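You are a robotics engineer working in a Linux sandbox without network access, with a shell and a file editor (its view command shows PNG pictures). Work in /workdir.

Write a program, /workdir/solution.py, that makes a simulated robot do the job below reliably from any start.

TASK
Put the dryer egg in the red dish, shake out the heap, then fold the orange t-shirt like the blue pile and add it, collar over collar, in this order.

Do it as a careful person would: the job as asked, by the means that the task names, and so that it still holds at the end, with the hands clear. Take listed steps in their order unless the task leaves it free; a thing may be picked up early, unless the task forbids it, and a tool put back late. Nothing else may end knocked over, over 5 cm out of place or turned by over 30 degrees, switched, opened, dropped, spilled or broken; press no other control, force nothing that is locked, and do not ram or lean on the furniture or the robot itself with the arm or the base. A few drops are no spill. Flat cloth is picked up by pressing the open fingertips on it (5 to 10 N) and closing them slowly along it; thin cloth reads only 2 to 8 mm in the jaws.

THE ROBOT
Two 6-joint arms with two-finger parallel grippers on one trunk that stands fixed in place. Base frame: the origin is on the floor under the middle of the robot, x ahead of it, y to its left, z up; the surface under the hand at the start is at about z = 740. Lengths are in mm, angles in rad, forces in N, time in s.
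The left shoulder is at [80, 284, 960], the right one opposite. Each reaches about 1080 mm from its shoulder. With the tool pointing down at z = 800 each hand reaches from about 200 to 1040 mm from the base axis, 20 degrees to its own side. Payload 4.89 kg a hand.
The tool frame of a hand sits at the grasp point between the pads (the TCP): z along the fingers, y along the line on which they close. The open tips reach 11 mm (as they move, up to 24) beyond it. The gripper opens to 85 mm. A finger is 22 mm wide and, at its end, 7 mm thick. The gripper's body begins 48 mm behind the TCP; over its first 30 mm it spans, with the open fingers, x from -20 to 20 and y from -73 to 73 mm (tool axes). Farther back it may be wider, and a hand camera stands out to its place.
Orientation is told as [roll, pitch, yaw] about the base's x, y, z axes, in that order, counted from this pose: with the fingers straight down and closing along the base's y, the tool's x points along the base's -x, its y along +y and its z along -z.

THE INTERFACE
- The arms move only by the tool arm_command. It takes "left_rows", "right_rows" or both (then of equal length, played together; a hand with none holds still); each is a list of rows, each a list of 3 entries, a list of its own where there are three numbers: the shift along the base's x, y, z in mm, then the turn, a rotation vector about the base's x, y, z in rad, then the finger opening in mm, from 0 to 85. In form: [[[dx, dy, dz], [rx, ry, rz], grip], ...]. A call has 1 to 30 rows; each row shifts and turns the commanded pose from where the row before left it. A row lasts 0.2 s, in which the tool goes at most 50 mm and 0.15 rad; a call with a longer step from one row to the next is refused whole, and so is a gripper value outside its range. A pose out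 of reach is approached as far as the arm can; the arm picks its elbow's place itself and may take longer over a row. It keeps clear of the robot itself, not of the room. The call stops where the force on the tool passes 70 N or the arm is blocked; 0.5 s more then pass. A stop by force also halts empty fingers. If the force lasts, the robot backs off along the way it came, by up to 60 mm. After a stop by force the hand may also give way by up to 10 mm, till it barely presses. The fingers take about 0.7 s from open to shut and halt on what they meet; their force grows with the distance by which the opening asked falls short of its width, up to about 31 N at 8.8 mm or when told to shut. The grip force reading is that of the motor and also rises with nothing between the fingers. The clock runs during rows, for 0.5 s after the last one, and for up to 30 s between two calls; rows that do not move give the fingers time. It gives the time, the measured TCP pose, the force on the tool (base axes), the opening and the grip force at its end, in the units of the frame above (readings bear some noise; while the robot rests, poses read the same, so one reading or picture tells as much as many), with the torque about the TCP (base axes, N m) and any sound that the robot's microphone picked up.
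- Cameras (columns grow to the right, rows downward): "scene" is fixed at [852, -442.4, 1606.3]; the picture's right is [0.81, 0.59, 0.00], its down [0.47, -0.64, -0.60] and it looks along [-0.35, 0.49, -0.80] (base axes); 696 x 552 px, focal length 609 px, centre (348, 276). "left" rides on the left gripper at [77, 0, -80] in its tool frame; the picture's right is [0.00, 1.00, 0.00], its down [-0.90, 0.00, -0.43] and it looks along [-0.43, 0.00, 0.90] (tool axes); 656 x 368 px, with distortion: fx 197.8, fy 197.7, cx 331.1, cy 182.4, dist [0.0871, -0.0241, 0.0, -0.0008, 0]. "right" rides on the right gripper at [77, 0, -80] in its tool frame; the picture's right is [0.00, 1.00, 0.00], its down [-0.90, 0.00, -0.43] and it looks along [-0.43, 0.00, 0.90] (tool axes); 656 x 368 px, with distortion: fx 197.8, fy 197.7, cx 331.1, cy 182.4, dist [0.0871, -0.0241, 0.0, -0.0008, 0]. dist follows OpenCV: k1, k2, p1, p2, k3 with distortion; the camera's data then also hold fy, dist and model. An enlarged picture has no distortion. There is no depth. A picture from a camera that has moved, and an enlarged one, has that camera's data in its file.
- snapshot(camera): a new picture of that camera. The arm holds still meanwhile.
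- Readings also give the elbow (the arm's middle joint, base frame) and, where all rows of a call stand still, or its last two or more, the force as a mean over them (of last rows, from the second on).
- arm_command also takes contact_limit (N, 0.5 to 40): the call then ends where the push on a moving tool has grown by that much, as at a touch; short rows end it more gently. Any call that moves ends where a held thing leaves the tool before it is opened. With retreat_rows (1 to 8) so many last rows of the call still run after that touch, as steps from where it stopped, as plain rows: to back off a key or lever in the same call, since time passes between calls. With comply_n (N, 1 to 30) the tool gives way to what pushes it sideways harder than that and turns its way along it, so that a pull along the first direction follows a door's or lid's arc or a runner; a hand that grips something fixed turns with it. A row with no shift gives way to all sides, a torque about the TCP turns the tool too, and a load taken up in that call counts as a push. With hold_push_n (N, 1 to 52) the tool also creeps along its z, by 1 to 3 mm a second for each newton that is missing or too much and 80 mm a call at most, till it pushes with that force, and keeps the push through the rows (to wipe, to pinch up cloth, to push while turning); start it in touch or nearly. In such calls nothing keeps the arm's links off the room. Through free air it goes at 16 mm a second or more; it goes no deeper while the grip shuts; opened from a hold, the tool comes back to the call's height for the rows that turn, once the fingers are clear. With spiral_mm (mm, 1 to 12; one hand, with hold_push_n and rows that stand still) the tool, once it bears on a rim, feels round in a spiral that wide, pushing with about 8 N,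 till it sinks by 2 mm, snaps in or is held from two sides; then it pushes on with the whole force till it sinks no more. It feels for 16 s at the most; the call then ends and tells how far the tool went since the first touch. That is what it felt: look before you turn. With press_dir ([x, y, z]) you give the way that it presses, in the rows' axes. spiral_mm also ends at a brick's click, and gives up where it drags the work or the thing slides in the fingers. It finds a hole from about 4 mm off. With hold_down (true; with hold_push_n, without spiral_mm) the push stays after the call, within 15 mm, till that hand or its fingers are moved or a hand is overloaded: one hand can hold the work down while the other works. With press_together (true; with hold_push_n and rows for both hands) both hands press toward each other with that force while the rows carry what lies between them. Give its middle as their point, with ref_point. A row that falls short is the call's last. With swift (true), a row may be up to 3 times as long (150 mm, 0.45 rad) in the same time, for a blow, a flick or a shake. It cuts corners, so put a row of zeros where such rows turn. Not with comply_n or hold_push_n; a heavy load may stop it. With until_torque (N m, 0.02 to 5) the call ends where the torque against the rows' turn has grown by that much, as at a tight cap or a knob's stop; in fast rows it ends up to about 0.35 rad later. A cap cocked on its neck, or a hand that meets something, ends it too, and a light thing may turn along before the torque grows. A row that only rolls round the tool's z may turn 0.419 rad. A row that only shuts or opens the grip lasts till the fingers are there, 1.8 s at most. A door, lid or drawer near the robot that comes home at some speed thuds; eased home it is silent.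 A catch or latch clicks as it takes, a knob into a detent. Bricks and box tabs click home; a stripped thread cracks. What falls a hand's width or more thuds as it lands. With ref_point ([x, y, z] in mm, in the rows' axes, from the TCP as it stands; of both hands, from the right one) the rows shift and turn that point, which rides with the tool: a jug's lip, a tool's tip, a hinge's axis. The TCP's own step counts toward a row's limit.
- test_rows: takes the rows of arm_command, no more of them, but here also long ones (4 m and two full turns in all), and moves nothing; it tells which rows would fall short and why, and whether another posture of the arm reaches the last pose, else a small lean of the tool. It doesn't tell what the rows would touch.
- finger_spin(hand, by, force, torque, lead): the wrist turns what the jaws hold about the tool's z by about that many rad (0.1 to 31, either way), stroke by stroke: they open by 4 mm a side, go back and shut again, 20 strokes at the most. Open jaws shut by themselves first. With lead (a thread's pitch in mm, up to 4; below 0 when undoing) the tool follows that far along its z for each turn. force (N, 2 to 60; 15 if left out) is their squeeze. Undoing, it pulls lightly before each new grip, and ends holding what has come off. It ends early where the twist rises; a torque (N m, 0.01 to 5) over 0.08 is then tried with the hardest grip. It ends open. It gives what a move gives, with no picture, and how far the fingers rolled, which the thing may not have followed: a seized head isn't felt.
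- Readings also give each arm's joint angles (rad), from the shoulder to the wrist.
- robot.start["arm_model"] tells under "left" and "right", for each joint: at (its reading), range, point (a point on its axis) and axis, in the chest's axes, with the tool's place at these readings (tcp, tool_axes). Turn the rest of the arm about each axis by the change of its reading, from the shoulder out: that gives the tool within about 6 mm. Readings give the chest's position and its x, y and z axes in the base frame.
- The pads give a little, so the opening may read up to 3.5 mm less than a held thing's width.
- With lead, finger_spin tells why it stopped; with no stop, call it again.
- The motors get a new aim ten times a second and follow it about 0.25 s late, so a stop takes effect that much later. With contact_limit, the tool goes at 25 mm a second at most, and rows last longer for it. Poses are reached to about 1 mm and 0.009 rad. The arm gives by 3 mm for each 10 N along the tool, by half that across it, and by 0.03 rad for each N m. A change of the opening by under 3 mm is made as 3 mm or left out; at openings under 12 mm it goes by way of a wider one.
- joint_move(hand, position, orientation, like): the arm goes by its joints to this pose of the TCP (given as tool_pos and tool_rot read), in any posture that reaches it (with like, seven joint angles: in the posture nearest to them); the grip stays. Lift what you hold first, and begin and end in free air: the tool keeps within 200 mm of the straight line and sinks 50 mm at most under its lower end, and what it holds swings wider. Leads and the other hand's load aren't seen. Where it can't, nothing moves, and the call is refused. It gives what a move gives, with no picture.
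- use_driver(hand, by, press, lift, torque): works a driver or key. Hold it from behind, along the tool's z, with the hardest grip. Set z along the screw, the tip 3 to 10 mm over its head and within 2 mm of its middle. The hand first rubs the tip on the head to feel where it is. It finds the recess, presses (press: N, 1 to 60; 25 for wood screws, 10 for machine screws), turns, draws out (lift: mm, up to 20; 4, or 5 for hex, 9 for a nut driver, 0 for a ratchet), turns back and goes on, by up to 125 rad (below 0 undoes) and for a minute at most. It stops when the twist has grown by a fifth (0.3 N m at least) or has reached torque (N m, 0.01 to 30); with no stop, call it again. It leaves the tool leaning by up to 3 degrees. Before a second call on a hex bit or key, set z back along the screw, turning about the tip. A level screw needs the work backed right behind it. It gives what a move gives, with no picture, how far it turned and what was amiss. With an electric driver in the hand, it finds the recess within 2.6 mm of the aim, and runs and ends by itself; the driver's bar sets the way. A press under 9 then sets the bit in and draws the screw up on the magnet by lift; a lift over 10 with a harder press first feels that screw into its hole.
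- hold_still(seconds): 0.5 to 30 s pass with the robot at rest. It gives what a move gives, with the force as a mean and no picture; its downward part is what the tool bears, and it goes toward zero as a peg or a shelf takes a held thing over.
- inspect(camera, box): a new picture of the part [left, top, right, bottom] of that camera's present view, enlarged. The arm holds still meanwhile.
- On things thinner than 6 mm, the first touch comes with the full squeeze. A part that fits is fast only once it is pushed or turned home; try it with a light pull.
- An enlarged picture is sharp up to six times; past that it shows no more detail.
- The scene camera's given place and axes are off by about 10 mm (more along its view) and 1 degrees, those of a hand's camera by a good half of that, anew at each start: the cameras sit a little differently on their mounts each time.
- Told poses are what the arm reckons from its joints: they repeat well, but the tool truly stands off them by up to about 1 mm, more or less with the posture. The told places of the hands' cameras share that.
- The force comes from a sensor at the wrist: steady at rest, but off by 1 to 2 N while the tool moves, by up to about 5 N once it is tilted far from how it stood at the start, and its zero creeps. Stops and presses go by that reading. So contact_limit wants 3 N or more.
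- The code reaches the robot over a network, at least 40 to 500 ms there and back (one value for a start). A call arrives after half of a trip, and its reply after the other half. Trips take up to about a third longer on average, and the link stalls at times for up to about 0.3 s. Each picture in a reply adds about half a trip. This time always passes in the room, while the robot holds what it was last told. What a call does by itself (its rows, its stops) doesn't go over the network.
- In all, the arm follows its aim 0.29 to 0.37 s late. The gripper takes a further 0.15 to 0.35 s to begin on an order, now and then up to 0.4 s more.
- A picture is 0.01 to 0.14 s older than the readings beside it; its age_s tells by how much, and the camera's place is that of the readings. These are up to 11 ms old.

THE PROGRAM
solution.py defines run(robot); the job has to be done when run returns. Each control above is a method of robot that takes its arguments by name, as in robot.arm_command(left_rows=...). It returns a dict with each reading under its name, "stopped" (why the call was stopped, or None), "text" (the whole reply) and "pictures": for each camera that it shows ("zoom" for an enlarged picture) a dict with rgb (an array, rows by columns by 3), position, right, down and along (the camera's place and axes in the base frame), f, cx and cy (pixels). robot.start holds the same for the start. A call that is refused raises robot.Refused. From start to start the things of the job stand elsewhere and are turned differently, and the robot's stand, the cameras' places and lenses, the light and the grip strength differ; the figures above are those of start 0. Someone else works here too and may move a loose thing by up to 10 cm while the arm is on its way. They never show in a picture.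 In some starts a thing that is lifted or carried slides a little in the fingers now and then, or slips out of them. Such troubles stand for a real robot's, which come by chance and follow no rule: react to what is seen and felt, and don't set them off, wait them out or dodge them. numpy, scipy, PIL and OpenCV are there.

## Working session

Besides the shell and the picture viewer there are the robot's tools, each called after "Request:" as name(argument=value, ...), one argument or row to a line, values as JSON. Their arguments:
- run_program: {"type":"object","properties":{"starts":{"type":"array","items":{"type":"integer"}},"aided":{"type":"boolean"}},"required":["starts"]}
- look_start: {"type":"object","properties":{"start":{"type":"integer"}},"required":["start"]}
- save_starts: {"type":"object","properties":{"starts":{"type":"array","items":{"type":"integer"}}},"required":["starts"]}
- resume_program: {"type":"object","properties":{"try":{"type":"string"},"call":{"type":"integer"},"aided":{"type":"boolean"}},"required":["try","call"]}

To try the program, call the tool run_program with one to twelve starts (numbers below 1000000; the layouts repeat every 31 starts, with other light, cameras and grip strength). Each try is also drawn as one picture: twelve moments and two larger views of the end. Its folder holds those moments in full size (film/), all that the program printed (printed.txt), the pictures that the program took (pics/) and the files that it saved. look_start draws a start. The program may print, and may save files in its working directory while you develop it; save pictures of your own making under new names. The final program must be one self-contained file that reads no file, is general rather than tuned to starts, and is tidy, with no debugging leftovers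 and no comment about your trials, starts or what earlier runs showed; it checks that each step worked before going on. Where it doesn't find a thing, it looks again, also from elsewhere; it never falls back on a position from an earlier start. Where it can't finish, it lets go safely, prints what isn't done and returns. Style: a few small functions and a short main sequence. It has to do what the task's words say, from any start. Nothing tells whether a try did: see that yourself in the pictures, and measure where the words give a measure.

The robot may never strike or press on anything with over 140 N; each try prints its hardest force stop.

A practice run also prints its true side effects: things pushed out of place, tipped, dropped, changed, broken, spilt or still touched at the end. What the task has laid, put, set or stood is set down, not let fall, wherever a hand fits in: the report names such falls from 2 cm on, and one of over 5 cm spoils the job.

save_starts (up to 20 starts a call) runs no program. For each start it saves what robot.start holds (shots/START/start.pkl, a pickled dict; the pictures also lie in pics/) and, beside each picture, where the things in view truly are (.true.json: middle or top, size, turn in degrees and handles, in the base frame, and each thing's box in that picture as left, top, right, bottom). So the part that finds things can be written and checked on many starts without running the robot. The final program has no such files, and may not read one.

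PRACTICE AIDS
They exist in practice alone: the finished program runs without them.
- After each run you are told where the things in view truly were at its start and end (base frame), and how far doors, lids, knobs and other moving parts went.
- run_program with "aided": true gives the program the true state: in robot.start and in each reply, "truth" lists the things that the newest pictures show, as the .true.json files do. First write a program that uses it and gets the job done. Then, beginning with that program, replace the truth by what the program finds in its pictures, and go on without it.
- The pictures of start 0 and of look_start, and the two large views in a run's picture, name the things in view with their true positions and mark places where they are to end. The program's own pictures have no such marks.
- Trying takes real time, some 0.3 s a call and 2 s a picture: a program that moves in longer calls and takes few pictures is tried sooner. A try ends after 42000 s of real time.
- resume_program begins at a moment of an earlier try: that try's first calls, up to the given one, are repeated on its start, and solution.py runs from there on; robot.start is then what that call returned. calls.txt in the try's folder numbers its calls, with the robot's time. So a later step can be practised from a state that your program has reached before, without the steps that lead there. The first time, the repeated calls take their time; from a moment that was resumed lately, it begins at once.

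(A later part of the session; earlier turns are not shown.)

View /workdir/tmp/v.png

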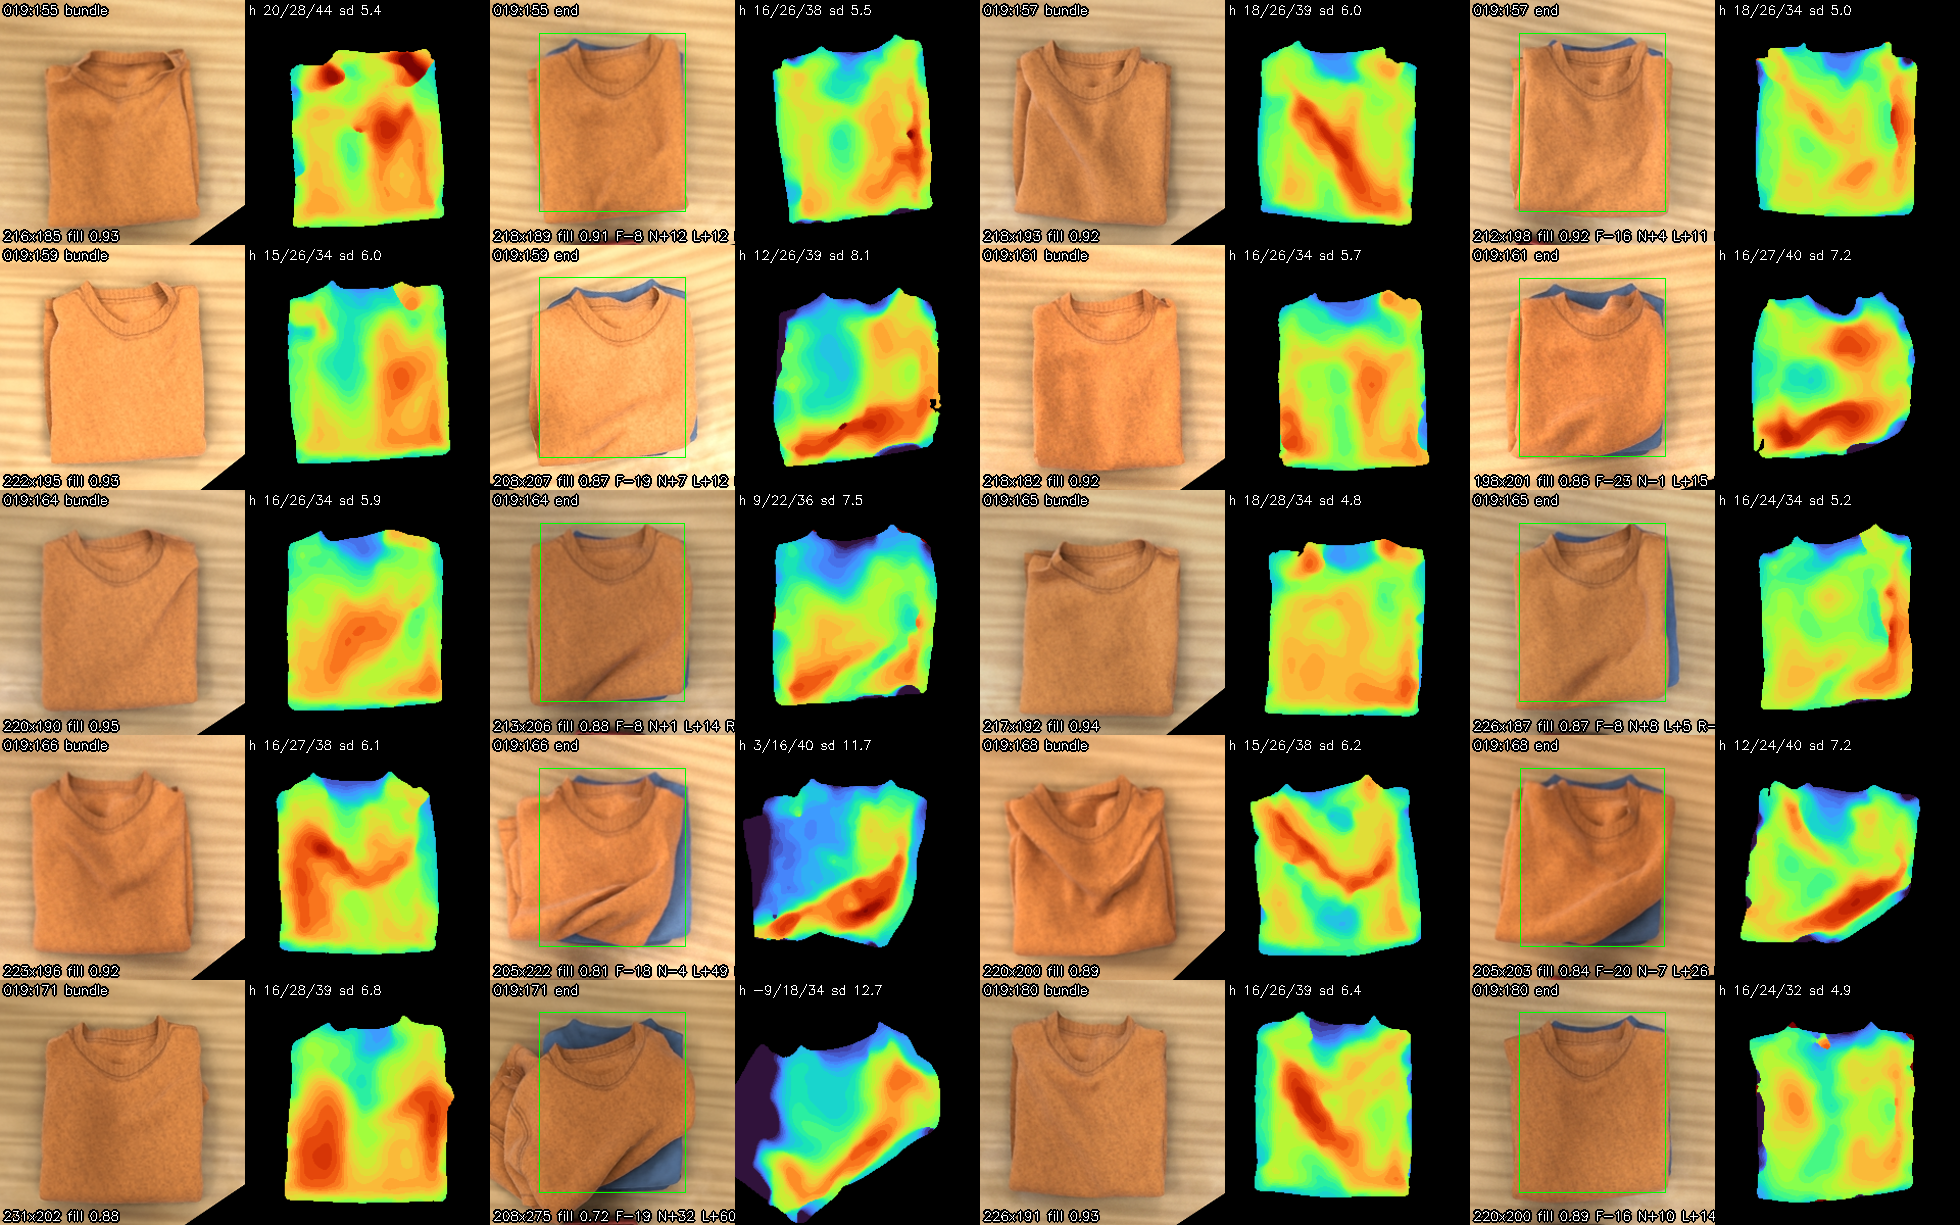

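```bash
cd /workdir && wc -l core.py dev.py solution.py && cat core.py
```

```text
  713 core.py
   44 dev.py
   37 solution.py
  794 total
"""Puts the dryer egg in its dish, shakes out the heap, folds the t-shirt and adds it to the pile.

Lengths are in mm. Directions on the table are as the robot sees them, and heights count from the table top.
"""
import itertools

import cv2
import numpy as np
from scipy import ndimage
from scipy.optimize import least_squares, minimize
from scipy.spatial.distance import cdist
from scipy.spatial.transform import Rotation
from scipy.special import expit
from scipy.stats import theilslopes

X, Y, Z = np.eye(3)
TABLE_HEIGHT = 740
HANDS = ("left", "right")
SIDE = {"left": 1, "right": -1}
SHOULDER = {hand: np.array([60, 420 * SIDE[hand], 220]) for hand in HANDS}
TILTS = sorted(np.arange(-5, 11) / 10, key=abs)

WOOD, EGG, DISH, PILE, SHIRT, GREY, DARK = range(7)
NAMES = {EGG: "dryer egg", DISH: "red dish", PILE: "blue pile", SHIRT: "orange t-shirt"}
# log(R/G) and log(G/B) of each kind of surface, less those of the table.
TINTS = np.array([(0, 0), (.03, -.75), (.58, -.23), (-.45, -.58), (.26, .21), (-.19, -.31)])


class Trouble(Exception):
    """A step did not work."""


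# Geometry

def unit(v):
    return v / np.linalg.norm(v)


def flat(v):
    return v * (1, 1, 0)


def heading(angle):
    return np.array([np.cos(angle), np.sin(angle), 0])


def bearing(v):
    return np.arctan2(v[1], v[0])


def left_of(v):
    return np.cross(Z, v)


def nearest_turn(angle, period, near):
    return (angle - near + period / 2) % period + near - period / 2


# The arms

def pose(tip, yaw=0.0, roll=0.0, lean=0.0, grip=0.0):
    """Place of the shut fingertips, the hand's turn and its opening.

    At yaw 0 the fingers close along y; roll points them toward y, lean toward x.
    """
    return np.array([*tip, yaw, roll, lean, grip], float)


def tool(p):
    """TCP and rotation for a pose."""
    turn = Rotation.from_euler("ZXY", p[3:6] * (1, 1, -1))
    return p[:3] + turn.apply(24 * Z), turn


def shortening(opening):
    """How far the fingertips stand back at this opening from where they are when shut."""
    return 56.1 - np.sqrt(57.15 ** 2 - (opening / 2 - 5) ** 2)


def arm(hand, p):
    """The reach left over at a pose, outward or inward, and balls (x, y, z, radius) that cover the arm there."""
    tcp, turn = tool(p)
    ahead, across, back = turn.as_matrix().T
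    side, shoulder, wrist = SIDE[hand], SHOULDER[hand], tcp + 242 * back
    away = flat(wrist - shoulder)
    radial = heading(bearing(away) + side * np.arcsin(min(1, 134 / np.linalg.norm(away))))
    offset = side * left_of(radial)
    knuckle = wrist - 100 * unit(np.cross(left_of(radial), back))
    r, z = (knuckle - shoulder) @ radial, knuckle[2] - shoulder[2]
    span = np.hypot(r, z)
    rise = np.arctan2(z, r) + np.arccos(np.clip((span ** 2 + 425 ** 2 - 392 ** 2) / (850 * span), -1, 1))
    elbow = shoulder + 425 * (np.cos(rise) * radial + np.sin(rise) * Z)
    limbs = [(shoulder - 138 * offset, elbow - 138 * offset, 58), (elbow, knuckle + 127 * offset, 48),
             (knuckle + 127 * offset, knuckle, 45), (knuckle, wrist, 45), (wrist + 50 * back, tcp + 100 * back, 45),
             (tcp + 65 * back - 45 * across, tcp + 65 * back + 45 * across, 28),
             (tcp + 85 * back, tcp + 85 * back - 77 * ahead, 25), (tcp + 60 * back, tcp, 20)]
    balls = np.vstack([np.linspace([*a, r], [*b, r], 9) for a, b, r in limbs])
    return min(817 - span, np.linalg.norm(away) - 280), balls


def gap(a, b):
    return (cdist(a[:, :3], b[:, :3]) - a[:, 3:] - b[:, 3]).min()


def easiest(choices):
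    """Picks one pose for each hand, the earlier the better, so that the arms reach and keep apart: (strain, step)."""
    rated = [[(p, rank, *arm(hand, p)) for rank, p in enumerate(poses)] for hand, poses in choices.items()]

    def strain(combination):
        total = sum(0.7 * rank + max(0, 20 - spare) for _, rank, spare, _ in combination)
        if len(combination) == 2:
            total += max(0, 35 - gap(*(entry[3] for entry in combination)))
        return total

    best = min(itertools.product(*rated), key=strain)
    return strain(best), {hand: entry[0] for hand, entry in zip(choices, best)}


def tilted(hand, p, level):
    """The pose with the fingers ever more tilted from or to the shoulder; `level` keeps its roll."""
    away = unit(flat(p[:3] - SHOULDER[hand]))
    roll, lean = away @ left_of(heading(p[3])), away @ heading(p[3])
    if level:
        roll, lean = 0, np.copysign(0.65, lean)
    return [p + pose(11 * abs(np.sin(t * lean)) * Z, 0, t * roll, t * lean) for t in TILTS]


def within_reach(step, level=False):
    return easiest({hand: tilted(hand, p, level) for hand, p in step.items()})[1]


def halfway(hand, a, b):
    """The pose between two others, bowed away from the shoulder."""
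    middle = (a + b) / 2
    away, *ends = (flat(p[:3] - SHOULDER[hand]) for p in (middle, a, b))
    radius = min(380, np.linalg.norm(ends, axis=1).mean())
    return middle + pose(unit(away) * max(0, radius - np.linalg.norm(away)))


# Pictures

def project(picture, points):
    d = points - picture["position"]
    depth = d @ picture["along"]
    depth = np.where(depth > 1, depth, np.nan)
    x, y = d @ picture["right"] / depth, d @ picture["down"] / depth
    if picture.get("dist") is not None:
        k1, k2, p1, p2, k3 = picture["dist"]
        r2 = np.where(x * x + y * y < 3.2, x * x + y * y, np.nan)
        k = 1 + k1 * r2 + k2 * r2 ** 2 + k3 * r2 ** 3
        x, y = x * k + 2 * p1 * x * y + p2 * (r2 + 2 * x * x), y * k + p1 * (r2 + 2 * y * y) + 2 * p2 * x * y
    return np.stack([picture["cx"] + picture["f"] * x, picture["cy"] + picture.get("fy", picture["f"]) * y], -1)


def colours(picture, points):
    """What the picture shows at a grid of points; black outside it."""
    pixels = np.nan_to_num(project(picture, points), nan=-9).astype(np.float32)
    return cv2.remap(picture["rgb"], pixels[..., 0], pixels[..., 1], cv2.INTER_LINEAR)


def plan_view(picture, centre, half, step):
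    """The picture laid onto the level plane through `centre`: grid points and their colours."""
    ticks = np.arange(half, -half, -step)
    points = centre + ticks[:, None, None] * X + ticks[None, :, None] * Y
    return points, colours(picture, points)


def remounted(picture, error):
    """The picture with its camera shifted and turned in its own axes."""
    axes = np.array([picture["right"], picture["down"], picture["along"]]).T
    right, down, along = (axes @ Rotation.from_rotvec(error[3:]).as_matrix()).T
    return dict(picture, position=picture["position"] + axes @ error[:3], right=right, down=down, along=along)


def tint(rgb):
    logs = np.log(cv2.GaussianBlur(rgb.astype(np.float32), (0, 0), 0.8) + 4)
    return logs[..., :2] - logs[..., 1:]


def classify(rgb, wood):
    """The kind of surface at each pixel, given roughly the table's tint."""
    shade = tint(rgb) - wood
    for _ in range(2):
        kinds = np.linalg.norm(shade[..., None, :] - TINTS, axis=-1).argmin(-1)
        kinds[rgb.max(-1) < 55] = DARK
        if (kinds == WOOD).any():
            shade = shade - np.median(shade[kinds == WOOD], 0)
    return kinds


def surfaces(rgb, wood):
    """Kinds of surface in a wide view, where the duller floor is not taken for the table, and the table's tint."""
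    light = cv2.GaussianBlur(rgb[..., 0], (0, 0), 1.5)
    woody = classify(rgb, wood) == WOOD
    wood = np.median(tint(rgb)[woody & (light >= np.percentile(light[woody], 75))], 0)
    kinds = classify(rgb, wood)
    kinds[(kinds == WOOD) & (light < cv2.threshold(light[woody], 0, 255, cv2.THRESH_OTSU)[0])] = GREY
    return kinds, wood


def largest(mask):
    labels, count = ndimage.label(ndimage.binary_opening(mask))
    if not count:
        return labels > 0
    return ndimage.binary_fill_holes(labels == 1 + np.bincount(labels.ravel())[1:].argmax())


# Outlines

def rectangle(points, roughly):
    """Centre, axis nearest to `roughly`, and (length, width) of the least box round the points."""
    centre, _, degrees = cv2.minAreaRect(points[:, :2].astype(np.float32))
    axis = max((heading(np.radians(degrees + 90 * k)) for k in range(4)), key=lambda v: v @ roughly)
    return np.array([*centre, 0]), axis, (np.ptp(points @ axis), np.ptp(points @ left_of(axis)))


def edge(points, through, outward, band=10):
    """Where the line from `through` along `outward` leaves the points."""
    near = points[np.abs((points - through) @ left_of(outward)) < band]
    if not len(near):
        raise Trouble("the cloth is not where its edge should be")
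    return through + outward * np.percentile((near - through) @ outward, 99.5)


def corners(points, end):
    """The left and the right corner of the cloth's end that lies toward `end`, seen along it."""
    return [flat(points[np.argsort(points @ (end + side * left_of(end)))[-4:]].mean(0)) for side in (1, -1)]


def guide_line(points, end, depth, sides=(1, -1)):
    """The line along one side of the cloth, or midway between both, from `end` to `depth`: its start and direction."""
    start = np.mean(corners(points, end), 0)
    marks = [np.mean([edge(points, start - d * end, side * left_of(end)) for side in sides], 0)
             for d in np.linspace(40, depth, 6)]
    axis = unit(np.mean(marks[:3], 0) - np.mean(marks[3:], 0))
    middle = np.mean(marks, 0)
    return middle + ((start - middle) @ axis) * axis, axis


def longest(points, roughly):
    """The direction of the longest line through the points."""
    hull = cv2.convexHull(points[:, :2].astype(np.float32))[:, 0]
    a, b = np.unravel_index(cdist(hull, hull).argmax(), (len(hull), len(hull)))
    line = unit(np.append(hull[a] - hull[b], 0))
    return line if line @ roughly > 0 else -line


def loose_end(points, outward, depth, toward):
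    """Where to take the end of the cloth that sticks out along `outward`, near its side that lies `toward`."""
    end = flat(points[points @ outward > (points @ outward).max() - depth])
    across = left_of(outward) * np.sign(left_of(outward) @ toward)
    low, high = np.percentile(end @ across, (2, 98))
    middle = end.mean(0)
    middle += across * (max((low + high) / 2, high - 22) - middle @ across)
    return edge(end, middle, outward, 12) - 14 * outward


def fit_table(points, votes):
    """The rectangle that takes in the most votes: centre, axis away from the robot, half depth and half length."""
    def loss(x):
        d, ahead = points[::2, ::2] - (*x[:2], 0), heading(x[2] / 500)
        inside = expit((x[3] - abs(d @ ahead)) / 5) * expit((x[4] - abs(d @ left_of(ahead))) / 5)
        return -(votes[::2, ::2] * inside).sum()

    top = points[largest(ndimage.binary_opening(votes > 0, iterations=4))]
    across = np.linalg.svd(top - top.mean(0), full_matrices=False)[2][1]
    centre, ahead, size = rectangle(top, across * np.sign(across[0]))
    x = minimize(loss, [*centre[:2], 500 * bearing(ahead), size[0] / 2, size[1] / 2], method="BFGS",
                 options={"maxiter": 30}).x
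    return np.array([*x[:2], 0]), heading(x[2] / 500), x[3], x[4]


class Cell:
    """The robot with what it has learnt of its surroundings."""

    def __init__(self, robot):
        self.robot = robot
        self.state = dict(robot.start)
        self.aim = {hand: pose(0 * Z, grip=min(85, self.state[hand + "_gripper_width"])) for hand in HANDS}
        self.take_measured_poses(HANDS)
        self.lookouts = itertools.cycle(((500, 315, 416), (450, 520, 416), (600, 230, 380)))
        self.mount = np.zeros(6)
        self.wood = np.array([0.19, 0.31])
        self.table, self.places, self.fold_size = None, {}, None
        self.origin, self.ahead, self.left = 0 * X, X, Y

    def take_measured_poses(self, hands):
        for hand in hands:
            turn = Rotation.from_euler("xyz", self.state[hand + "_tool_rot"])
            yaw, roll, pitch = turn.as_euler("ZXY")
            tip = self.state[hand + "_tool_pos"] - turn.apply(24 * Z) - TABLE_HEIGHT * Z
            self.aim[hand] = pose(tip, nearest_turn(yaw, 2 * np.pi, self.aim[hand][3]), roll, -pitch, self.aim[hand][6])

    def go(self, *steps, pace=49, **options):
        """Runs through steps {hand: pose}. Gives the reason if the robot stopped early, else None."""
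        hands = [hand for hand in HANDS if any(hand in step for step in steps)]
        rows = {hand: [] for hand in hands}
        for step in steps:
            count = 1
            for hand, p in step.items():
                change = p - self.aim[hand]
                twist = np.abs(change[3:6]).sum()
                count = max(count, (np.linalg.norm(change[:3]) + 24 * twist) / pace,
                            twist / (0.44 if options.get("swift") else 0.147))
            for hand in hands:
                goal = step.get(hand, self.aim[hand])
                path = [tool(p) for p in np.linspace(self.aim[hand], goal, int(np.ceil(count)) + 1)]
                rows[hand] += [[(b - a).tolist(), (s * r.inv()).as_rotvec().tolist(), goal[6]]
                               for (a, r), (b, s) in zip(path, path[1:])]
                self.aim[hand] = goal
        for first in range(0, len(rows[hands[0]]), 30):
            self.state.update(self.robot.arm_command(
                **{hand + "_rows": rows[hand][first:first + 30] for hand in hands}, **options))
            reason = self.state["stopped"] or ("out of reach" if "out of reach" in self.state["text"] else None)
            if reason:
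                self.take_measured_poses(hands)
                return reason
        return None

    def reach(self, *steps, **options):
        """Like go, but an early stop is trouble."""
        reason = self.go(*steps, **options)
        if reason:
            raise Trouble(reason)

    def move(self, *steps, **options):
        """Like reach, with the hands tilted as far as the arms need."""
        self.reach(*map(within_reach, steps), **options)

    def travel(self, step):
        """Takes the hands through free air, one after the other if the arms would else come too close."""
        def route(turns):
            poses = [dict(self.aim)]
            for hands in turns:
                poses.append({**poses[-1], **{h: halfway(h, self.aim[h], step[h]) for h in hands if h in step}})
                poses.append({**poses[-1], **{h: step[h] for h in hands if h in step}})
            return poses

        def room(poses):
            return min(40, *(gap(*(arm(hand, a[hand] + t * (b[hand] - a[hand]))[1] for hand in HANDS))
                             for a, b in zip(poses, poses[1:]) for t in np.linspace(0, 1, 6)))

        return self.go(*max(map(route, ([HANDS], [["left"], ["right"]], [["right"], ["left"]])), key=room)[1:])

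    def shifted(self, hand, shift=0 * Z, grip=None):
        p = self.aim[hand] + pose(shift)
        p[6] = p[6] if grip is None else grip
        return p

    def parked(self, hand):
        return pose((330, 580 * SIDE[hand], 300), -0.8 * SIDE[hand], grip=self.aim[hand][6])
< truncated lines 357-441 >
...off(self):
        """Sets down what the hands hold and lets go."""
        holding = [hand for hand in HANDS if self.state[hand + "_gripper_width"] > self.aim[hand][6] + 1.2]
        if holding:
            self.go({hand: self.shifted(hand, (6 - self.aim[hand][2]) * Z) for hand in holding}, contact_limit=5)
        for hand in HANDS:
            self.let_go([hand], max(56, self.aim[hand][6]))

    def persist(self, step, *args, tries=3):
        """Does a step, beginning it anew when it goes wrong."""
        for left in reversed(range(tries)):
            try:
                return step(self, *args)
            except (Trouble, self.robot.Refused, ValueError) as trouble:
                print(f"{step.__name__}: {trouble}")
                self.back_off()
                if not left:
                    raise Trouble("it went wrong again and again") from trouble


# Getting to know the table

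def survey(cell):
    """Looks round with both hands, each time from elsewhere, for the table and the rough places of the things."""
    lookout, views = np.array(next(cell.lookouts)), []
    for lean in (-0.25, 0.3):
        cell.travel(within_reach({hand: pose(lookout * (1, SIDE[hand], 1), lean=lean, grip=85) for hand in HANDS}))
        for hand in HANDS:
            points, rgb = plan_view(cell.picture(cell.robot.snapshot(camera=hand)), 750 * X, 1100, 5)
            kinds, wood = surfaces(rgb, cell.wood)
            views.append(kinds)
    cell.wood = wood
    count = {kind: (np.array(views) == kind).sum(0) for kind in range(DARK)}
    cell.table = centre, ahead, depth, length = fit_table(points, np.sign(count[WOOD] - count[GREY]))
    inside = (abs((points - centre) @ ahead) < depth - 10) & (abs((points - centre) @ left_of(ahead)) < length - 10)
    for kind in NAMES:
        seen = largest(inside & (count[kind] >= count[WOOD].clip(1)))
        if seen.any():
            cell.places[kind] = points[seen].mean(0)


def calibrate(cell):
    """Finds how the right camera really sits on its mount by seeing the egg from several sides."""
    egg = flat(cell.places[EGG]) + 26 * Z
    toward = bearing(egg - SHOULDER["right"])
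    sightings = []
    for turn, distance, lean, aside in ((-1.5, 420, 0, 0), (-1.5, 220, -.4, 0), (0, 420, 0, 130),
                                        (1.5, 220, .3, 0), (1.5, 420, 0, 0), (0, 420, .3, -130)):
        picture = cell.photograph(egg + aside * left_of(heading(toward)), distance, toward + turn, lean)
        rows, columns = np.nonzero(largest(classify(picture["rgb"], cell.wood) == EGG))
        if not len(rows):
            raise Trouble("the egg is out of view")
        rays = np.column_stack([columns - picture["cx"], rows - picture["cy"], 0 * rows + picture["f"]])
        ray = (rays / np.linalg.norm(rays, axis=1, keepdims=True) ** 4).sum(0)
        sightings.append((picture, ray[:2] / ray[2] * picture["f"] + (picture["cx"], picture["cy"])))

    def misfit(x):
        misses = [2 * (project(remounted(picture, x[:6]), x[6:]) - pixel) for picture, pixel in sightings]
        return np.concatenate([*misses, x[:3] / 4, x[3:6] / 0.007])

    cell.mount += least_squares(misfit, [*np.zeros(6), *egg], x_scale=[1, 1, 1, .002, .002, .002, 1, 1, 1]).x[:6]


def near_edge(cell, near, ahead):
    """A point on the table's near edge and the direction square to it, from a close look."""
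    picture = cell.photograph(near + 60 * ahead, 400, bearing(ahead))
    depths, sides = np.arange(-60, 60, 1.5), np.arange(-180, 181, 12)
    points = near + depths[:, None, None] * ahead + sides[None, :, None] * left_of(ahead)
    light = colours(dict(picture, rgb=cv2.GaussianBlur(picture["rgb"], (0, 0), 1)), points)[..., 0].astype(float)
    steps = depths[np.cumsum(light - light.mean(0), 0).argmin(0)] + 0.75
    slope, offset = theilslopes(steps, sides, method="joint")[:2]
    return near + offset * ahead, unit(ahead - slope * left_of(ahead))


def choose_work_area(cell):
    """Sets the size to fold to, and the line along which to spread the shirt: clear of dish and pile, in easy reach."""
    centre, ahead, depth, length = cell.table
    left, middle = left_of(ahead), centre - depth * ahead
    dish, pile = cell.find(DISH, 24, 350), cell.find(PILE, 34, 400)
    cell.fold_size = sorted(rectangle(pile, ahead)[2], reverse=True)

    def stretch(origin):
        return max(np.linalg.norm(flat(origin + inward * ahead + SIDE[hand] * aside * left - SHOULDER[hand]))
                   for hand in HANDS for inward, aside in ((430, 160), (170, -240)))

    least = max(((dish - middle) @ left).max() + 280, ((pile - middle) @ left).max() + 250)
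    places = [middle + aside * left for aside in np.linspace(min(least, length - 285), length - 285, 60)]
    cell.origin, cell.ahead = near_edge(cell, min(places, key=stretch), ahead)
    cell.left = left_of(cell.ahead)


# The egg

def set_egg_down(cell, place, yaw):
    """Carries the egg low over to a place and lowers it till it touches. Tells whether it got all the way down."""
    cell.move({"right": cell.shifted("right", (54 - cell.aim["right"][2]) * Z)},
              {"right": pose(place + 54 * Z, yaw, grip=30)})
    if cell.state["right_gripper_width"] < 36:
        raise Trouble("the egg slipped out of the fingers")
    cell.go({"right": cell.shifted("right", -50 * Z)}, pace=3, contact_limit=4)
    return cell.aim["right"][2] < 24


def egg_is_in_dish(cell):
    dish = rectangle(cell.find(DISH, 24, 300), X)[0]
    return np.linalg.norm(flat(cell.find(EGG, 24, 300).mean(0)) - dish) < 40


def put_egg_in_dish(cell):
    dish, along, _ = rectangle(cell.find(DISH, 24, 350), X)
    shell = cell.find(EGG, 23, 240)
    egg = flat(shell.mean(0))
    lengthwise = np.linalg.svd(shell - shell.mean(0), full_matrices=False)[2][0]
    if np.linalg.norm(dish - egg) < 125:
        lengthwise = dish - egg
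    yaw = nearest_turn(bearing(lengthwise), np.pi, bearing(egg - SHOULDER["right"]) - 0.2)
    cell.move(*({"right": pose(egg + height * Z, yaw, grip=85)} for height in (90, 50)))
    cell.move({"right": pose(egg + 6 * Z, yaw, grip=85)}, pace=5, contact_limit=6)
    cell.go({"right": cell.shifted("right", grip=30)})
    if cell.state["right_gripper_width"] < 36:
        raise Trouble("the fingers missed the egg")
    if not set_egg_down(cell, dish, nearest_turn(bearing(along) + np.pi / 4, np.pi / 2, yaw)):
        set_egg_down(cell, egg, yaw)
    cell.places[EGG] = cell.aim["right"][:3]
    cell.let_go(["right"], 56)
    if not egg_is_in_dish(cell):
        raise Trouble("the egg is not in the dish")


# Spreading the shirt

def draw_out(cell, distance=165):
    """Pulls the loose end on the heap's right away from it, which bares the other end too."""
    cloth = cell.find(SHIRT, 3, 450)
    end = cloth[(cloth @ longest(cloth, cell.left)).argmin()]
    outward = unit(flat(end - cloth.mean(0)))
    start = loose_end(cloth, outward, 18, cell.ahead)
    pull = unit(0.5 * unit(flat(SHOULDER["right"] - start)) - cell.left)
    hand = "left" if (start + distance / 2 * pull)[1] > 0 else "right"
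    yaw = cell.yaw_across(hand, left_of(outward))
    cell.park()
    cell.pinch({hand: (start, yaw)}, 40)
    cell.move(*({hand: pose(start + along * pull + height * Z, yaw)}
                for along, height in ((20, 20), (distance - 20, 20), (distance, 3))), pace=35)
    cell.check_hold([hand])
    cell.let_go([hand])
    cell.places[SHIRT] = cloth.mean(0) + distance / 2 * pull


def shake_out(cell, stroke=45):
    """Lifts the shirt by the cuffs, pulls it taut, shakes it and lays it down with the hem away from the robot."""
    cloth = cell.find(SHIRT, 3, 500)
    line = cell.left if np.ptp(cloth @ cell.ahead) > 280 and np.ptp(cloth @ cell.left) > 400 else longest(cloth, cell.left)
    ends = {hand: loose_end(cloth, SIDE[hand] * line, 30, cell.ahead) for hand in HANDS}
    yaws = {hand: cell.yaw_across(hand, left_of(line)) for hand in HANDS}
    cell.pinch({hand: (ends[hand], yaws[hand]) for hand in HANDS}, 40)
    cell.move({hand: pose(ends[hand] + 140 * Z, yaws[hand]) for hand in HANDS}, cell.abreast(230, 355, 360))
    cell.go(cell.abreast(230, 355, 580), pace=10, contact_limit=3)
    cell.check_hold(HANDS)
    span = np.linalg.norm(cell.aim["left"][:3] - cell.aim["right"][:3])
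    cell.move(*(cell.abreast(230, 400 + swing, span - 24) for swing in (stroke, stroke, -stroke, -stroke) * 3),
              pace=140, swift=True)
    cell.move(*(cell.abreast(depth, height, span - slack) for depth, height, slack in
                ((343, 295, 0), (303, 245, 0), (103, 65, 6), (63, 25, 12), (33, 2, 20))))
    cell.check_hold(HANDS)
    cell.let_go(HANDS)
    cell.places[SHIRT] = cell.spot(160)


def pull_flat(cell, depth=432):
    """Lifts the hem till the top of the shirt drops open over the table's edge, then draws all of it onto the table."""
    ends = corners(cell.find(SHIRT, 4, 600), cell.ahead)
    across = unit(ends[0] - ends[1])
    axis, span = -left_of(across), np.linalg.norm(ends[0] - ends[1]) - 30
    cell.pinch({hand: (end - 4 * axis - 15 * SIDE[hand] * across, cell.yaw_across(hand, axis))
                for hand, end in zip(HANDS, ends)}, 44)
    swing = ((25, 260), (55, 260), (85, 262), *[(100, 265)] * 6, (75, 275), (50, 305))
    cell.move(*(cell.abreast(45 + radius * np.cos(np.radians(angle)), radius * np.sin(np.radians(angle)), span)
                for angle, radius in swing),
              *(cell.abreast(depth - short, height, span) for short, height in ((70, 100), (25, 25), (0, 4))))
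    cell.check_hold(HANDS)
    cell.let_go(HANDS)
    cell.places[SHIRT] = cell.spot(230)


# Folding

def fold(cell, edges, crease, outward, opening=42, inset=4, loop=0, drop=8, tilt=0.5, arch=0.85, dragged=8,
         release=40, slide=0, drift=lambda: 0 * Z):
    """Takes the cloth's edge at {hand: point} and lays it over the crease line."""
    yaws = {hand: cell.yaw_across(hand, outward) for hand in edges}
    cell.pinch({hand: (point - inset * outward, yaws[hand]) for hand, point in edges.items()}, opening)
    if slide:
        cell.move({hand: cell.shifted(hand, slide * outward + 12 * Z) for hand in edges}, pace=30)
    steps = [{} for _ in range(4)]
    for hand, point in edges.items():
        flap = (point - crease) @ outward - inset - dragged
        hinge = flat(point) - (inset + flap - slide) * outward
        roll = tilt * left_of(heading(yaws[hand])) @ outward
        arc = ((0.6 * flap, 0.7 * arch * flap), (0, arch * flap), (-0.6 * flap, 0.6 * arch * flap + drop),
               (loop + opening / 2 - dragged - flap, drop))
        for k, (out, up) in enumerate(arc):
            steps[k][hand] = pose(hinge + out * outward + up * Z, yaws[hand], roll * k / 3)
    cell.move(*steps[:2], pace=35)
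    shift = pose(drift())
    cell.move(*({hand: p + shift for hand, p in step.items()} for step in steps[2:]), pace=35)
    cell.check_hold(edges)
    cell.let_go(edges, release, -outward)


def fold_side(cell, side, at=315, **options):
    """Folds the left (1) or the right (-1) side in, by the hem's corner and the sleeve, to the pile's width."""
    cloth = cell.find(SHIRT, 4, 600)
    if side == 1:
        hem, axis = guide_line(cloth, cell.ahead, 200)
        crease = hem + (cell.fold_size[1] / 2 + 13) * left_of(axis)
    else:
        hem, axis = guide_line(cloth, cell.ahead, 360, [1])
        crease = hem - (cell.fold_size[1] - 8) * left_of(axis)
    outward = side * left_of(axis)
    points = edge(cloth, crease - 18 * axis, outward), edge(cloth, crease - at * axis, outward, 5)
    hands = min(HANDS, HANDS[::-1], key=lambda hands: easiest(
        {hand: tilted(hand, pose(point, cell.yaw_across(hand, outward)), True)
         for hand, point in zip(hands, points)})[0])
    fold(cell, dict(zip(hands, points)), crease, outward, drop=8 if side == 1 else 12, **options)


def fold_in_half(cell, more=14, **options):
    """Lays the collar end over the hem end, to the pile's length; first draws the shirt nearer if the arms need it."""
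    cloth = cell.find(SHIRT, 6, 600)
    hem, axis = guide_line(cloth, cell.ahead, 360)
    length = np.percentile((hem - cloth) @ axis, 99.9)
    chest = hem - (length - 80) * axis
    edges = {hand: edge(cloth, edge(cloth, chest, SIDE[hand] * left_of(axis), 25) - 14 * SIDE[hand] * left_of(axis), -axis)
             for hand in HANDS}
    stretch = max(np.linalg.norm(flat(hem + SIDE[hand] * 80 * left_of(axis) - SHOULDER[hand])) for hand in HANDS)
    slide = np.clip(stretch - 800, 0, 150)
    crease = hem - (length - cell.fold_size[0] - more) * axis
    cell.places[SHIRT] = crease + (cell.fold_size[0] / 2 - slide) * axis

    def drift():
        expected = hem - (slide + 8) * axis
        picture = remounted(cell.picture(cell.robot.snapshot(camera="right")), cell.mount)
        points, rgb = plan_view(picture, expected + 8 * Z, 200, 1.5)
        end = largest((classify(rgb, cell.wood) == SHIRT) & ((points - expected) @ axis > -70))
        shift = np.mean(corners(points[end], axis), 0) - expected
        open("log.txt", "a").write(f"drift {shift.round()} slide {slide:.0f}\n")
        return shift if np.linalg.norm(shift) < 45 else 0 * Z

    fold(cell, edges, crease, -axis, **{**dict(opening=48, inset=6, loop=5, drop=16, tilt=0.35, arch=0.92, slide=slide,
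                                              drift=drift), **options})


def add_to_pile(cell, inset=5, opening=70, anchored=1, at=100, lift=105, beyond=0, tilt=0.0, release=36, slant=0, rise=0.5,
                pace=30, press=6):
    """Takes the folded shirt by the middle of its right side and draws it sideways onto the pile."""
    centre, axis, size = rectangle(cell.find(PILE, 34, 400), cell.ahead)
    cloth = cell.find(SHIRT, 18, 400)
    middle, back = guide_line(cloth, -cell.ahead, 160)
    trail, laid = left_of(-back), left_of(axis)
    start = edge(cloth, middle - at * back, -trail)
    yaw, turn = cell.yaw_across("right", trail), bearing(laid) - bearing(trail)
    cell.pinch({"right": (start + inset * trail, yaw)}, opening, press, anchored * trail, slant, rise)
    held = inset + opening / 2
    goal = centre + (at - size[0] / 2) * axis + ((start - middle) @ trail + held - 12 - beyond) * laid
    start, edge_at = flat(cell.aim["right"][:3]), size[1] - held + 12
    run_up = goal + (edge_at + 40) * laid
    cell.move({"right": pose(start + 20 * unit(run_up - start) + 30 * Z, yaw, tilt / 2)},
              {"right": pose(start + 60 * unit(run_up - start) + 75 * Z, yaw + turn / 3, tilt)},
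              {"right": pose(run_up + 85 * Z, yaw + turn, tilt)},
              *({"right": pose(goal + out * laid + lift * Z, yaw + turn, tilt)} for out in (edge_at - 30, 65)), pace=pace)
    cell.robot.snapshot(camera="scene")
    cell.move(*({"right": pose(goal + out * laid + up * Z, yaw + turn, tilt)}
                for out, up in ((20, (50 + lift) / 2), (0, 54))), pace=pace)
    cell.check_hold(["right"])
    cell.let_go(["right"], release, -laid)
    cell.places[SHIRT] = centre
    return centre, axis, size
```

```bash
cd /workdir && cat dev.py solution.py && ls runs | tail -30
```

```text
"""Logging wrapper for practice runs."""
import sys,os,time,builtins,pickle,inspect as _i
import numpy as np, cv2, core
np.set_printoptions(precision=1,suppress=True,linewidth=200)
def log(*a):
    with open('log.txt','a') as f: builtins.print(*a,file=f)
SKIP=('go','run','<module>','move','reach','persist','<lambda>','g','plan_view')
def stack(): return [x.function for x in _i.stack(0)[1:12] if x.function not in SKIP and os.path.basename(x.filename) in('core.py','solution.py')]
class Spy:
    def __init__(s,robot):
        s.r=robot; s.start=robot.start; s.Refused=robot.Refused; s.t0=time.time(); s.T={}; s.n=0; s.note(robot.start); s.cell=None
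    def note(s,r):
        seen=set()
        for t in r.get('truth',[]):
            if t['name'] not in seen: s.T[t['name']]=t; seen.add(t['name'])
    def __getattr__(s,k):
        f=getattr(s.r,k)
        def g(**kw):
            r=f(**kw); s.note(r); s.n+=1
            who='<'.join(stack())
            if k=='arm_command':
                notes=[l for l in r['text'].split('\n') if not l.startswith(('left_','right_','clock','chest')) and 'joints allow' not in l and l!=r['stopped']]
                log(f"{s.n} [{r.get('clock')}|{time.time()-s.t0:.0f}] {who}",*[f"{h[0].upper()}{np.round(r[h+'_tool_pos']).astype(int)} r{np.round(r[h+'_tool_rot'],2).tolist()} w{r[h+'_gripper_width']} F{np.array(r[h+'_force'])}" for h in('left','right') if h+'_rows' in kw],r['stopped'] or '',*notes)
            elif 'truth' in r and 'orange t-shirt' in s.T and k=='inspect' and 'calibrate' not in who and 'egg' not in who:
                t=s.T['orange t-shirt']; log(s.n,'   shirt',{k:(np.array(v).astype(int).tolist() if isinstance(v,list) else v) for k,v in t.items() if k not in('name','box')})
            return r
        return g
_pv=core.plan_view; count=[0]
def plan_view(picture,centre,half,step):
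    pts,rgb=_pv(picture,centre,half,step); count[0]+=1
    fr=[x for x in _i.stack(0)[1:6]]; who=[x for x in stack() if x!='find']; kind=next((x.frame.f_locals['kind'] for x in fr if x.function=='find'),0)
    name=f'top_{count[0]:02d}_{who[0] if who else "end"}_{kind}'
    pickle.dump((pts[0,0],step,rgb),open(name+'.pkl','wb')); return pts,rgb
core.plan_view=plan_view
def relief(c,target,tag):
    """three views for an offline height map"""
    side=core.left_of(core.unit(core.flat(target-core.SHOULDER['right'])))
    P=[c.photograph(target+a*side,380) for a in(-75,75,0)]
    pickle.dump((target,P),open(f'relief_{tag}.pkl','wb'))
def keep(c,tag):
    d={k:v for k,v in c.__dict__.items() if k not in('robot','state','lookouts')}
    pickle.dump(d,open(f'cell_{tag}.pkl','wb')); log('KEPT',tag,'after call',c.robot.n)
def restore(c,f):
    d=pickle.load(open(f,'rb')); c.__dict__.update(d)
import sys,os,pickle,traceback; sys.path.insert(0,'/workdir')
import dev
from dev import log
from core import *
import core
from functools import partial
A=dict(release=22); B=dict(release=40); C=dict(release=30)
H1=dict(); H2=dict(opening=40,inset=2); H3=dict(opening=40,inset=4,tilt=0.6,loop=0)
V={ # start: sides, half, transfer
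 155:(B,H1,dict(lift=100)),
 157:(C,H2,dict(lift=118)),
 159:(B,H3,dict(lift=100,tilt=0.5)),
 161:(C,H1,dict(opening=60,lift=110,tilt=0.8)),
 163:(B,H2,dict(opening=85,lift=100,tilt=0.4)),
 164:(C,H3,dict(opening=50,inset=8,lift=110,tilt=0.4)),
 165:(B,H1,dict(anchored=0,lift=105,rise=0)),
 166:(C,H2,dict(anchored=0,opening=44,inset=35,lift=100,rise=0,press=9)),
 168:(B,H3,dict(at=118,tilt=0.4)),
 171:(C,H1,dict(inset=-10,lift=115,tilt=0.4,slant=0.1)),
 174:(B,H2,dict(slant=0.12,tilt=0.4,rise=0,pace=49)),
 180:(C,H3,dict(anchored=0.5,opening=60,slant=0.1,tilt=0.4))}
def run(robot):
    S=int(os.getcwd().split('start')[-1]); spy=dev.Spy(robot); c=Cell(spy); v=V.get(S,V[155])
    def P(f,*a,**k):
        def g(c): return f(c,*a,**k)
        g.__name__=f.__name__; return c.persist(g,tries=2)
    try:
        for f in(survey,put_egg_in_dish,calibrate,choose_work_area): P(f)
        log('area',c.origin,np.degrees(bearing(c.ahead)),c.fold_size)
        for f in(draw_out,shake_out,pull_flat): P(f)
        dev.keep(c,'flat'); P(fold_side,1,**v[0]); P(fold_side,-1,**v[0])
        dev.relief(c,c.spot(200,8),'strip'); dev.keep(c,'strip'); P(fold_in_half,**v[1])
        dev.relief(c,flat(c.places[SHIRT])+15*Z,'bundle'); dev.keep(c,'bundle')
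        ce,ax,size=P(add_to_pile,**v[2]); log('pile',ce,np.degrees(bearing(ax)),size); pickle.dump((ce,ax,size),open('pile.pkl','wb'))
        c.find(SHIRT,52,400); dev.relief(c,ce+55*Z,'end'); c.photograph(ce+40*Z,300,bearing(ax),0.8)
    except Trouble:
        log(traceback.format_exc()); spy.snapshot(camera='scene'); c.photograph(c.spot(230,4),700)
016_start123
016_start93
016_start94
016_start95
016_start96
017_start96
018_start125
018_start127
018_start128
018_start130
018_start131
018_start132
018_start138
018_start140
018_start142
018_start146
018_start148
018_start150
019_start155
019_start157
019_start159
019_start161
019_start163
019_start164
019_start165
019_start166
019_start168
019_start171
019_start174
019_start180
```

```bash
cd /workdir && sed -n 328,420p core.py
```

```text
        self.reach(*map(within_reach, steps), **options)

    def travel(self, step):
        """Takes the hands through free air, one after the other if the arms would else come too close."""
        def route(turns):
            poses = [dict(self.aim)]
            for hands in turns:
                poses.append({**poses[-1], **{h: halfway(h, self.aim[h], step[h]) for h in hands if h in step}})
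                poses.append({**poses[-1], **{h: step[h] for h in hands if h in step}})
            return poses

        def room(poses):
            return min(40, *(gap(*(arm(hand, a[hand] + t * (b[hand] - a[hand]))[1] for hand in HANDS))
                             for a, b in zip(poses, poses[1:]) for t in np.linspace(0, 1, 6)))

        return self.go(*max(map(route, ([HANDS], [["left"], ["right"]], [["right"], ["left"]])), key=room)[1:])

    def shifted(self, hand, shift=0 * Z, grip=None):
        p = self.aim[hand] + pose(shift)
        p[6] = p[6] if grip is None else grip
        return p

    def parked(self, hand):
        return pose((330, 580 * SIDE[hand], 300), -0.8 * SIDE[hand], grip=self.aim[hand][6])

    def park(self):
        self.travel({hand: self.parked(hand) for hand in HANDS})

    def yaw_across(self, hand, line):
        """The yaw at which the fingers close along `line` with the camera toward the hand's own side."""
        return nearest_turn(bearing(line) - np.pi / 2, np.pi, bearing(self.ahead) - 0.6 * SIDE[hand])

    def spot(self, depth, height=0):
        """A point on the middle line of the work area, `depth` in from the table's near edge."""
        return self.origin + depth * self.ahead + height * Z

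    def abreast(self, depth, height, span):
        """Poses for both hands, `span` apart on either side of that line."""
        return {hand: pose(self.spot(depth, height) + SIDE[hand] * span / 2 * self.left,
                           self.yaw_across(hand, self.ahead)) for hand in HANDS}

    def picture(self, reply):
        picture = next(iter(reply["pictures"].values()))
        return dict(picture, position=picture["position"] - TABLE_HEIGHT * Z)

    def photograph(self, target, distance, yaw=None, lean=0.0):
        """An enlarged picture from the right hand with the target in its middle."""
        yaw = bearing(target - SHOULDER["right"]) if yaw is None else yaw
        views = []
        for tilt in TILTS:
            ahead, _, back = tool(pose(target, yaw, lean=lean + tilt))[1].as_matrix().T
            views.append(pose(target + (0.985 * distance - 104) * back + (77 - 0.17 * distance) * ahead,
                              yaw, lean=lean + tilt, grip=85))
        step = easiest({"left": [self.parked("left")], "right": views})[1]
        if self.travel(step):
            for hand in HANDS:
                self.go({hand: step[hand]})
        return remounted(self.picture(self.robot.inspect(camera="right", box=[150, 0, 510, 230])), self.mount)

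    def find(self, kind, height, distance):
        """The points that a thing covers at this height. Looks again till it is seen whole, from above."""
        for _ in range(4):
            if kind in self.places:
                near = flat(self.places.pop(kind)) + height * Z
                points, rgb = plan_view(self.photograph(near, distance), near, 0.7 * distance, distance / 400)
                seen = largest(ndimage.binary_closing(classify(rgb, self.wood) == kind, iterations=2))
                if seen.sum() > 200:
                    self.places[kind] = points[seen].mean(0)
                    whole = ndimage.binary_erosion(rgb.any(-1), iterations=4)[seen].all()
                    if whole and np.linalg.norm(self.places[kind] - near) < 0.2 * distance:
                        return points[seen]
                    distance *= 1 if whole else 1.1
                    continue
            survey(self)
        raise Trouble(f"the {NAMES[kind]} was not found")

    def pinch(self, grips, opening=42, press=6, sweep=0 * Z, slant=0, rise=0):
        """Takes cloth at {hand: (point, yaw)}: presses the open fingertips down there and shuts them.

        With `sweep`, the finger on that side stays put and the other one does all the closing.
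        """
        low = within_reach({hand: pose(point - shortening(opening) * Z, yaw, slant, grip=opening)
                            for hand, (point, yaw) in grips.items()}, level=True)
        self.travel(within_reach({hand: p + pose(130 * Z) for hand, p in low.items()}))
        self.reach({hand: p + pose(25 * Z) for hand, p in low.items()})
        unloaded = {hand: self.state[hand + "_force"][2] for hand in grips}
        self.reach(*({hand: p + pose(height * Z) for hand, p in low.items()} for height in (10, 0)))
        for _ in range(3):
            excess = {hand: self.state[hand + "_force"][2] - unloaded[hand] - press for hand in grips}
            if max(map(abs, excess.values())) < 3:
                break
            self.reach({hand: self.shifted(hand, excess[hand] / 4 * Z) for hand in grips})
        gaps = (*np.linspace(opening, 14, 6)[1:], 0, 0) if sweep.any() else (0,)
```

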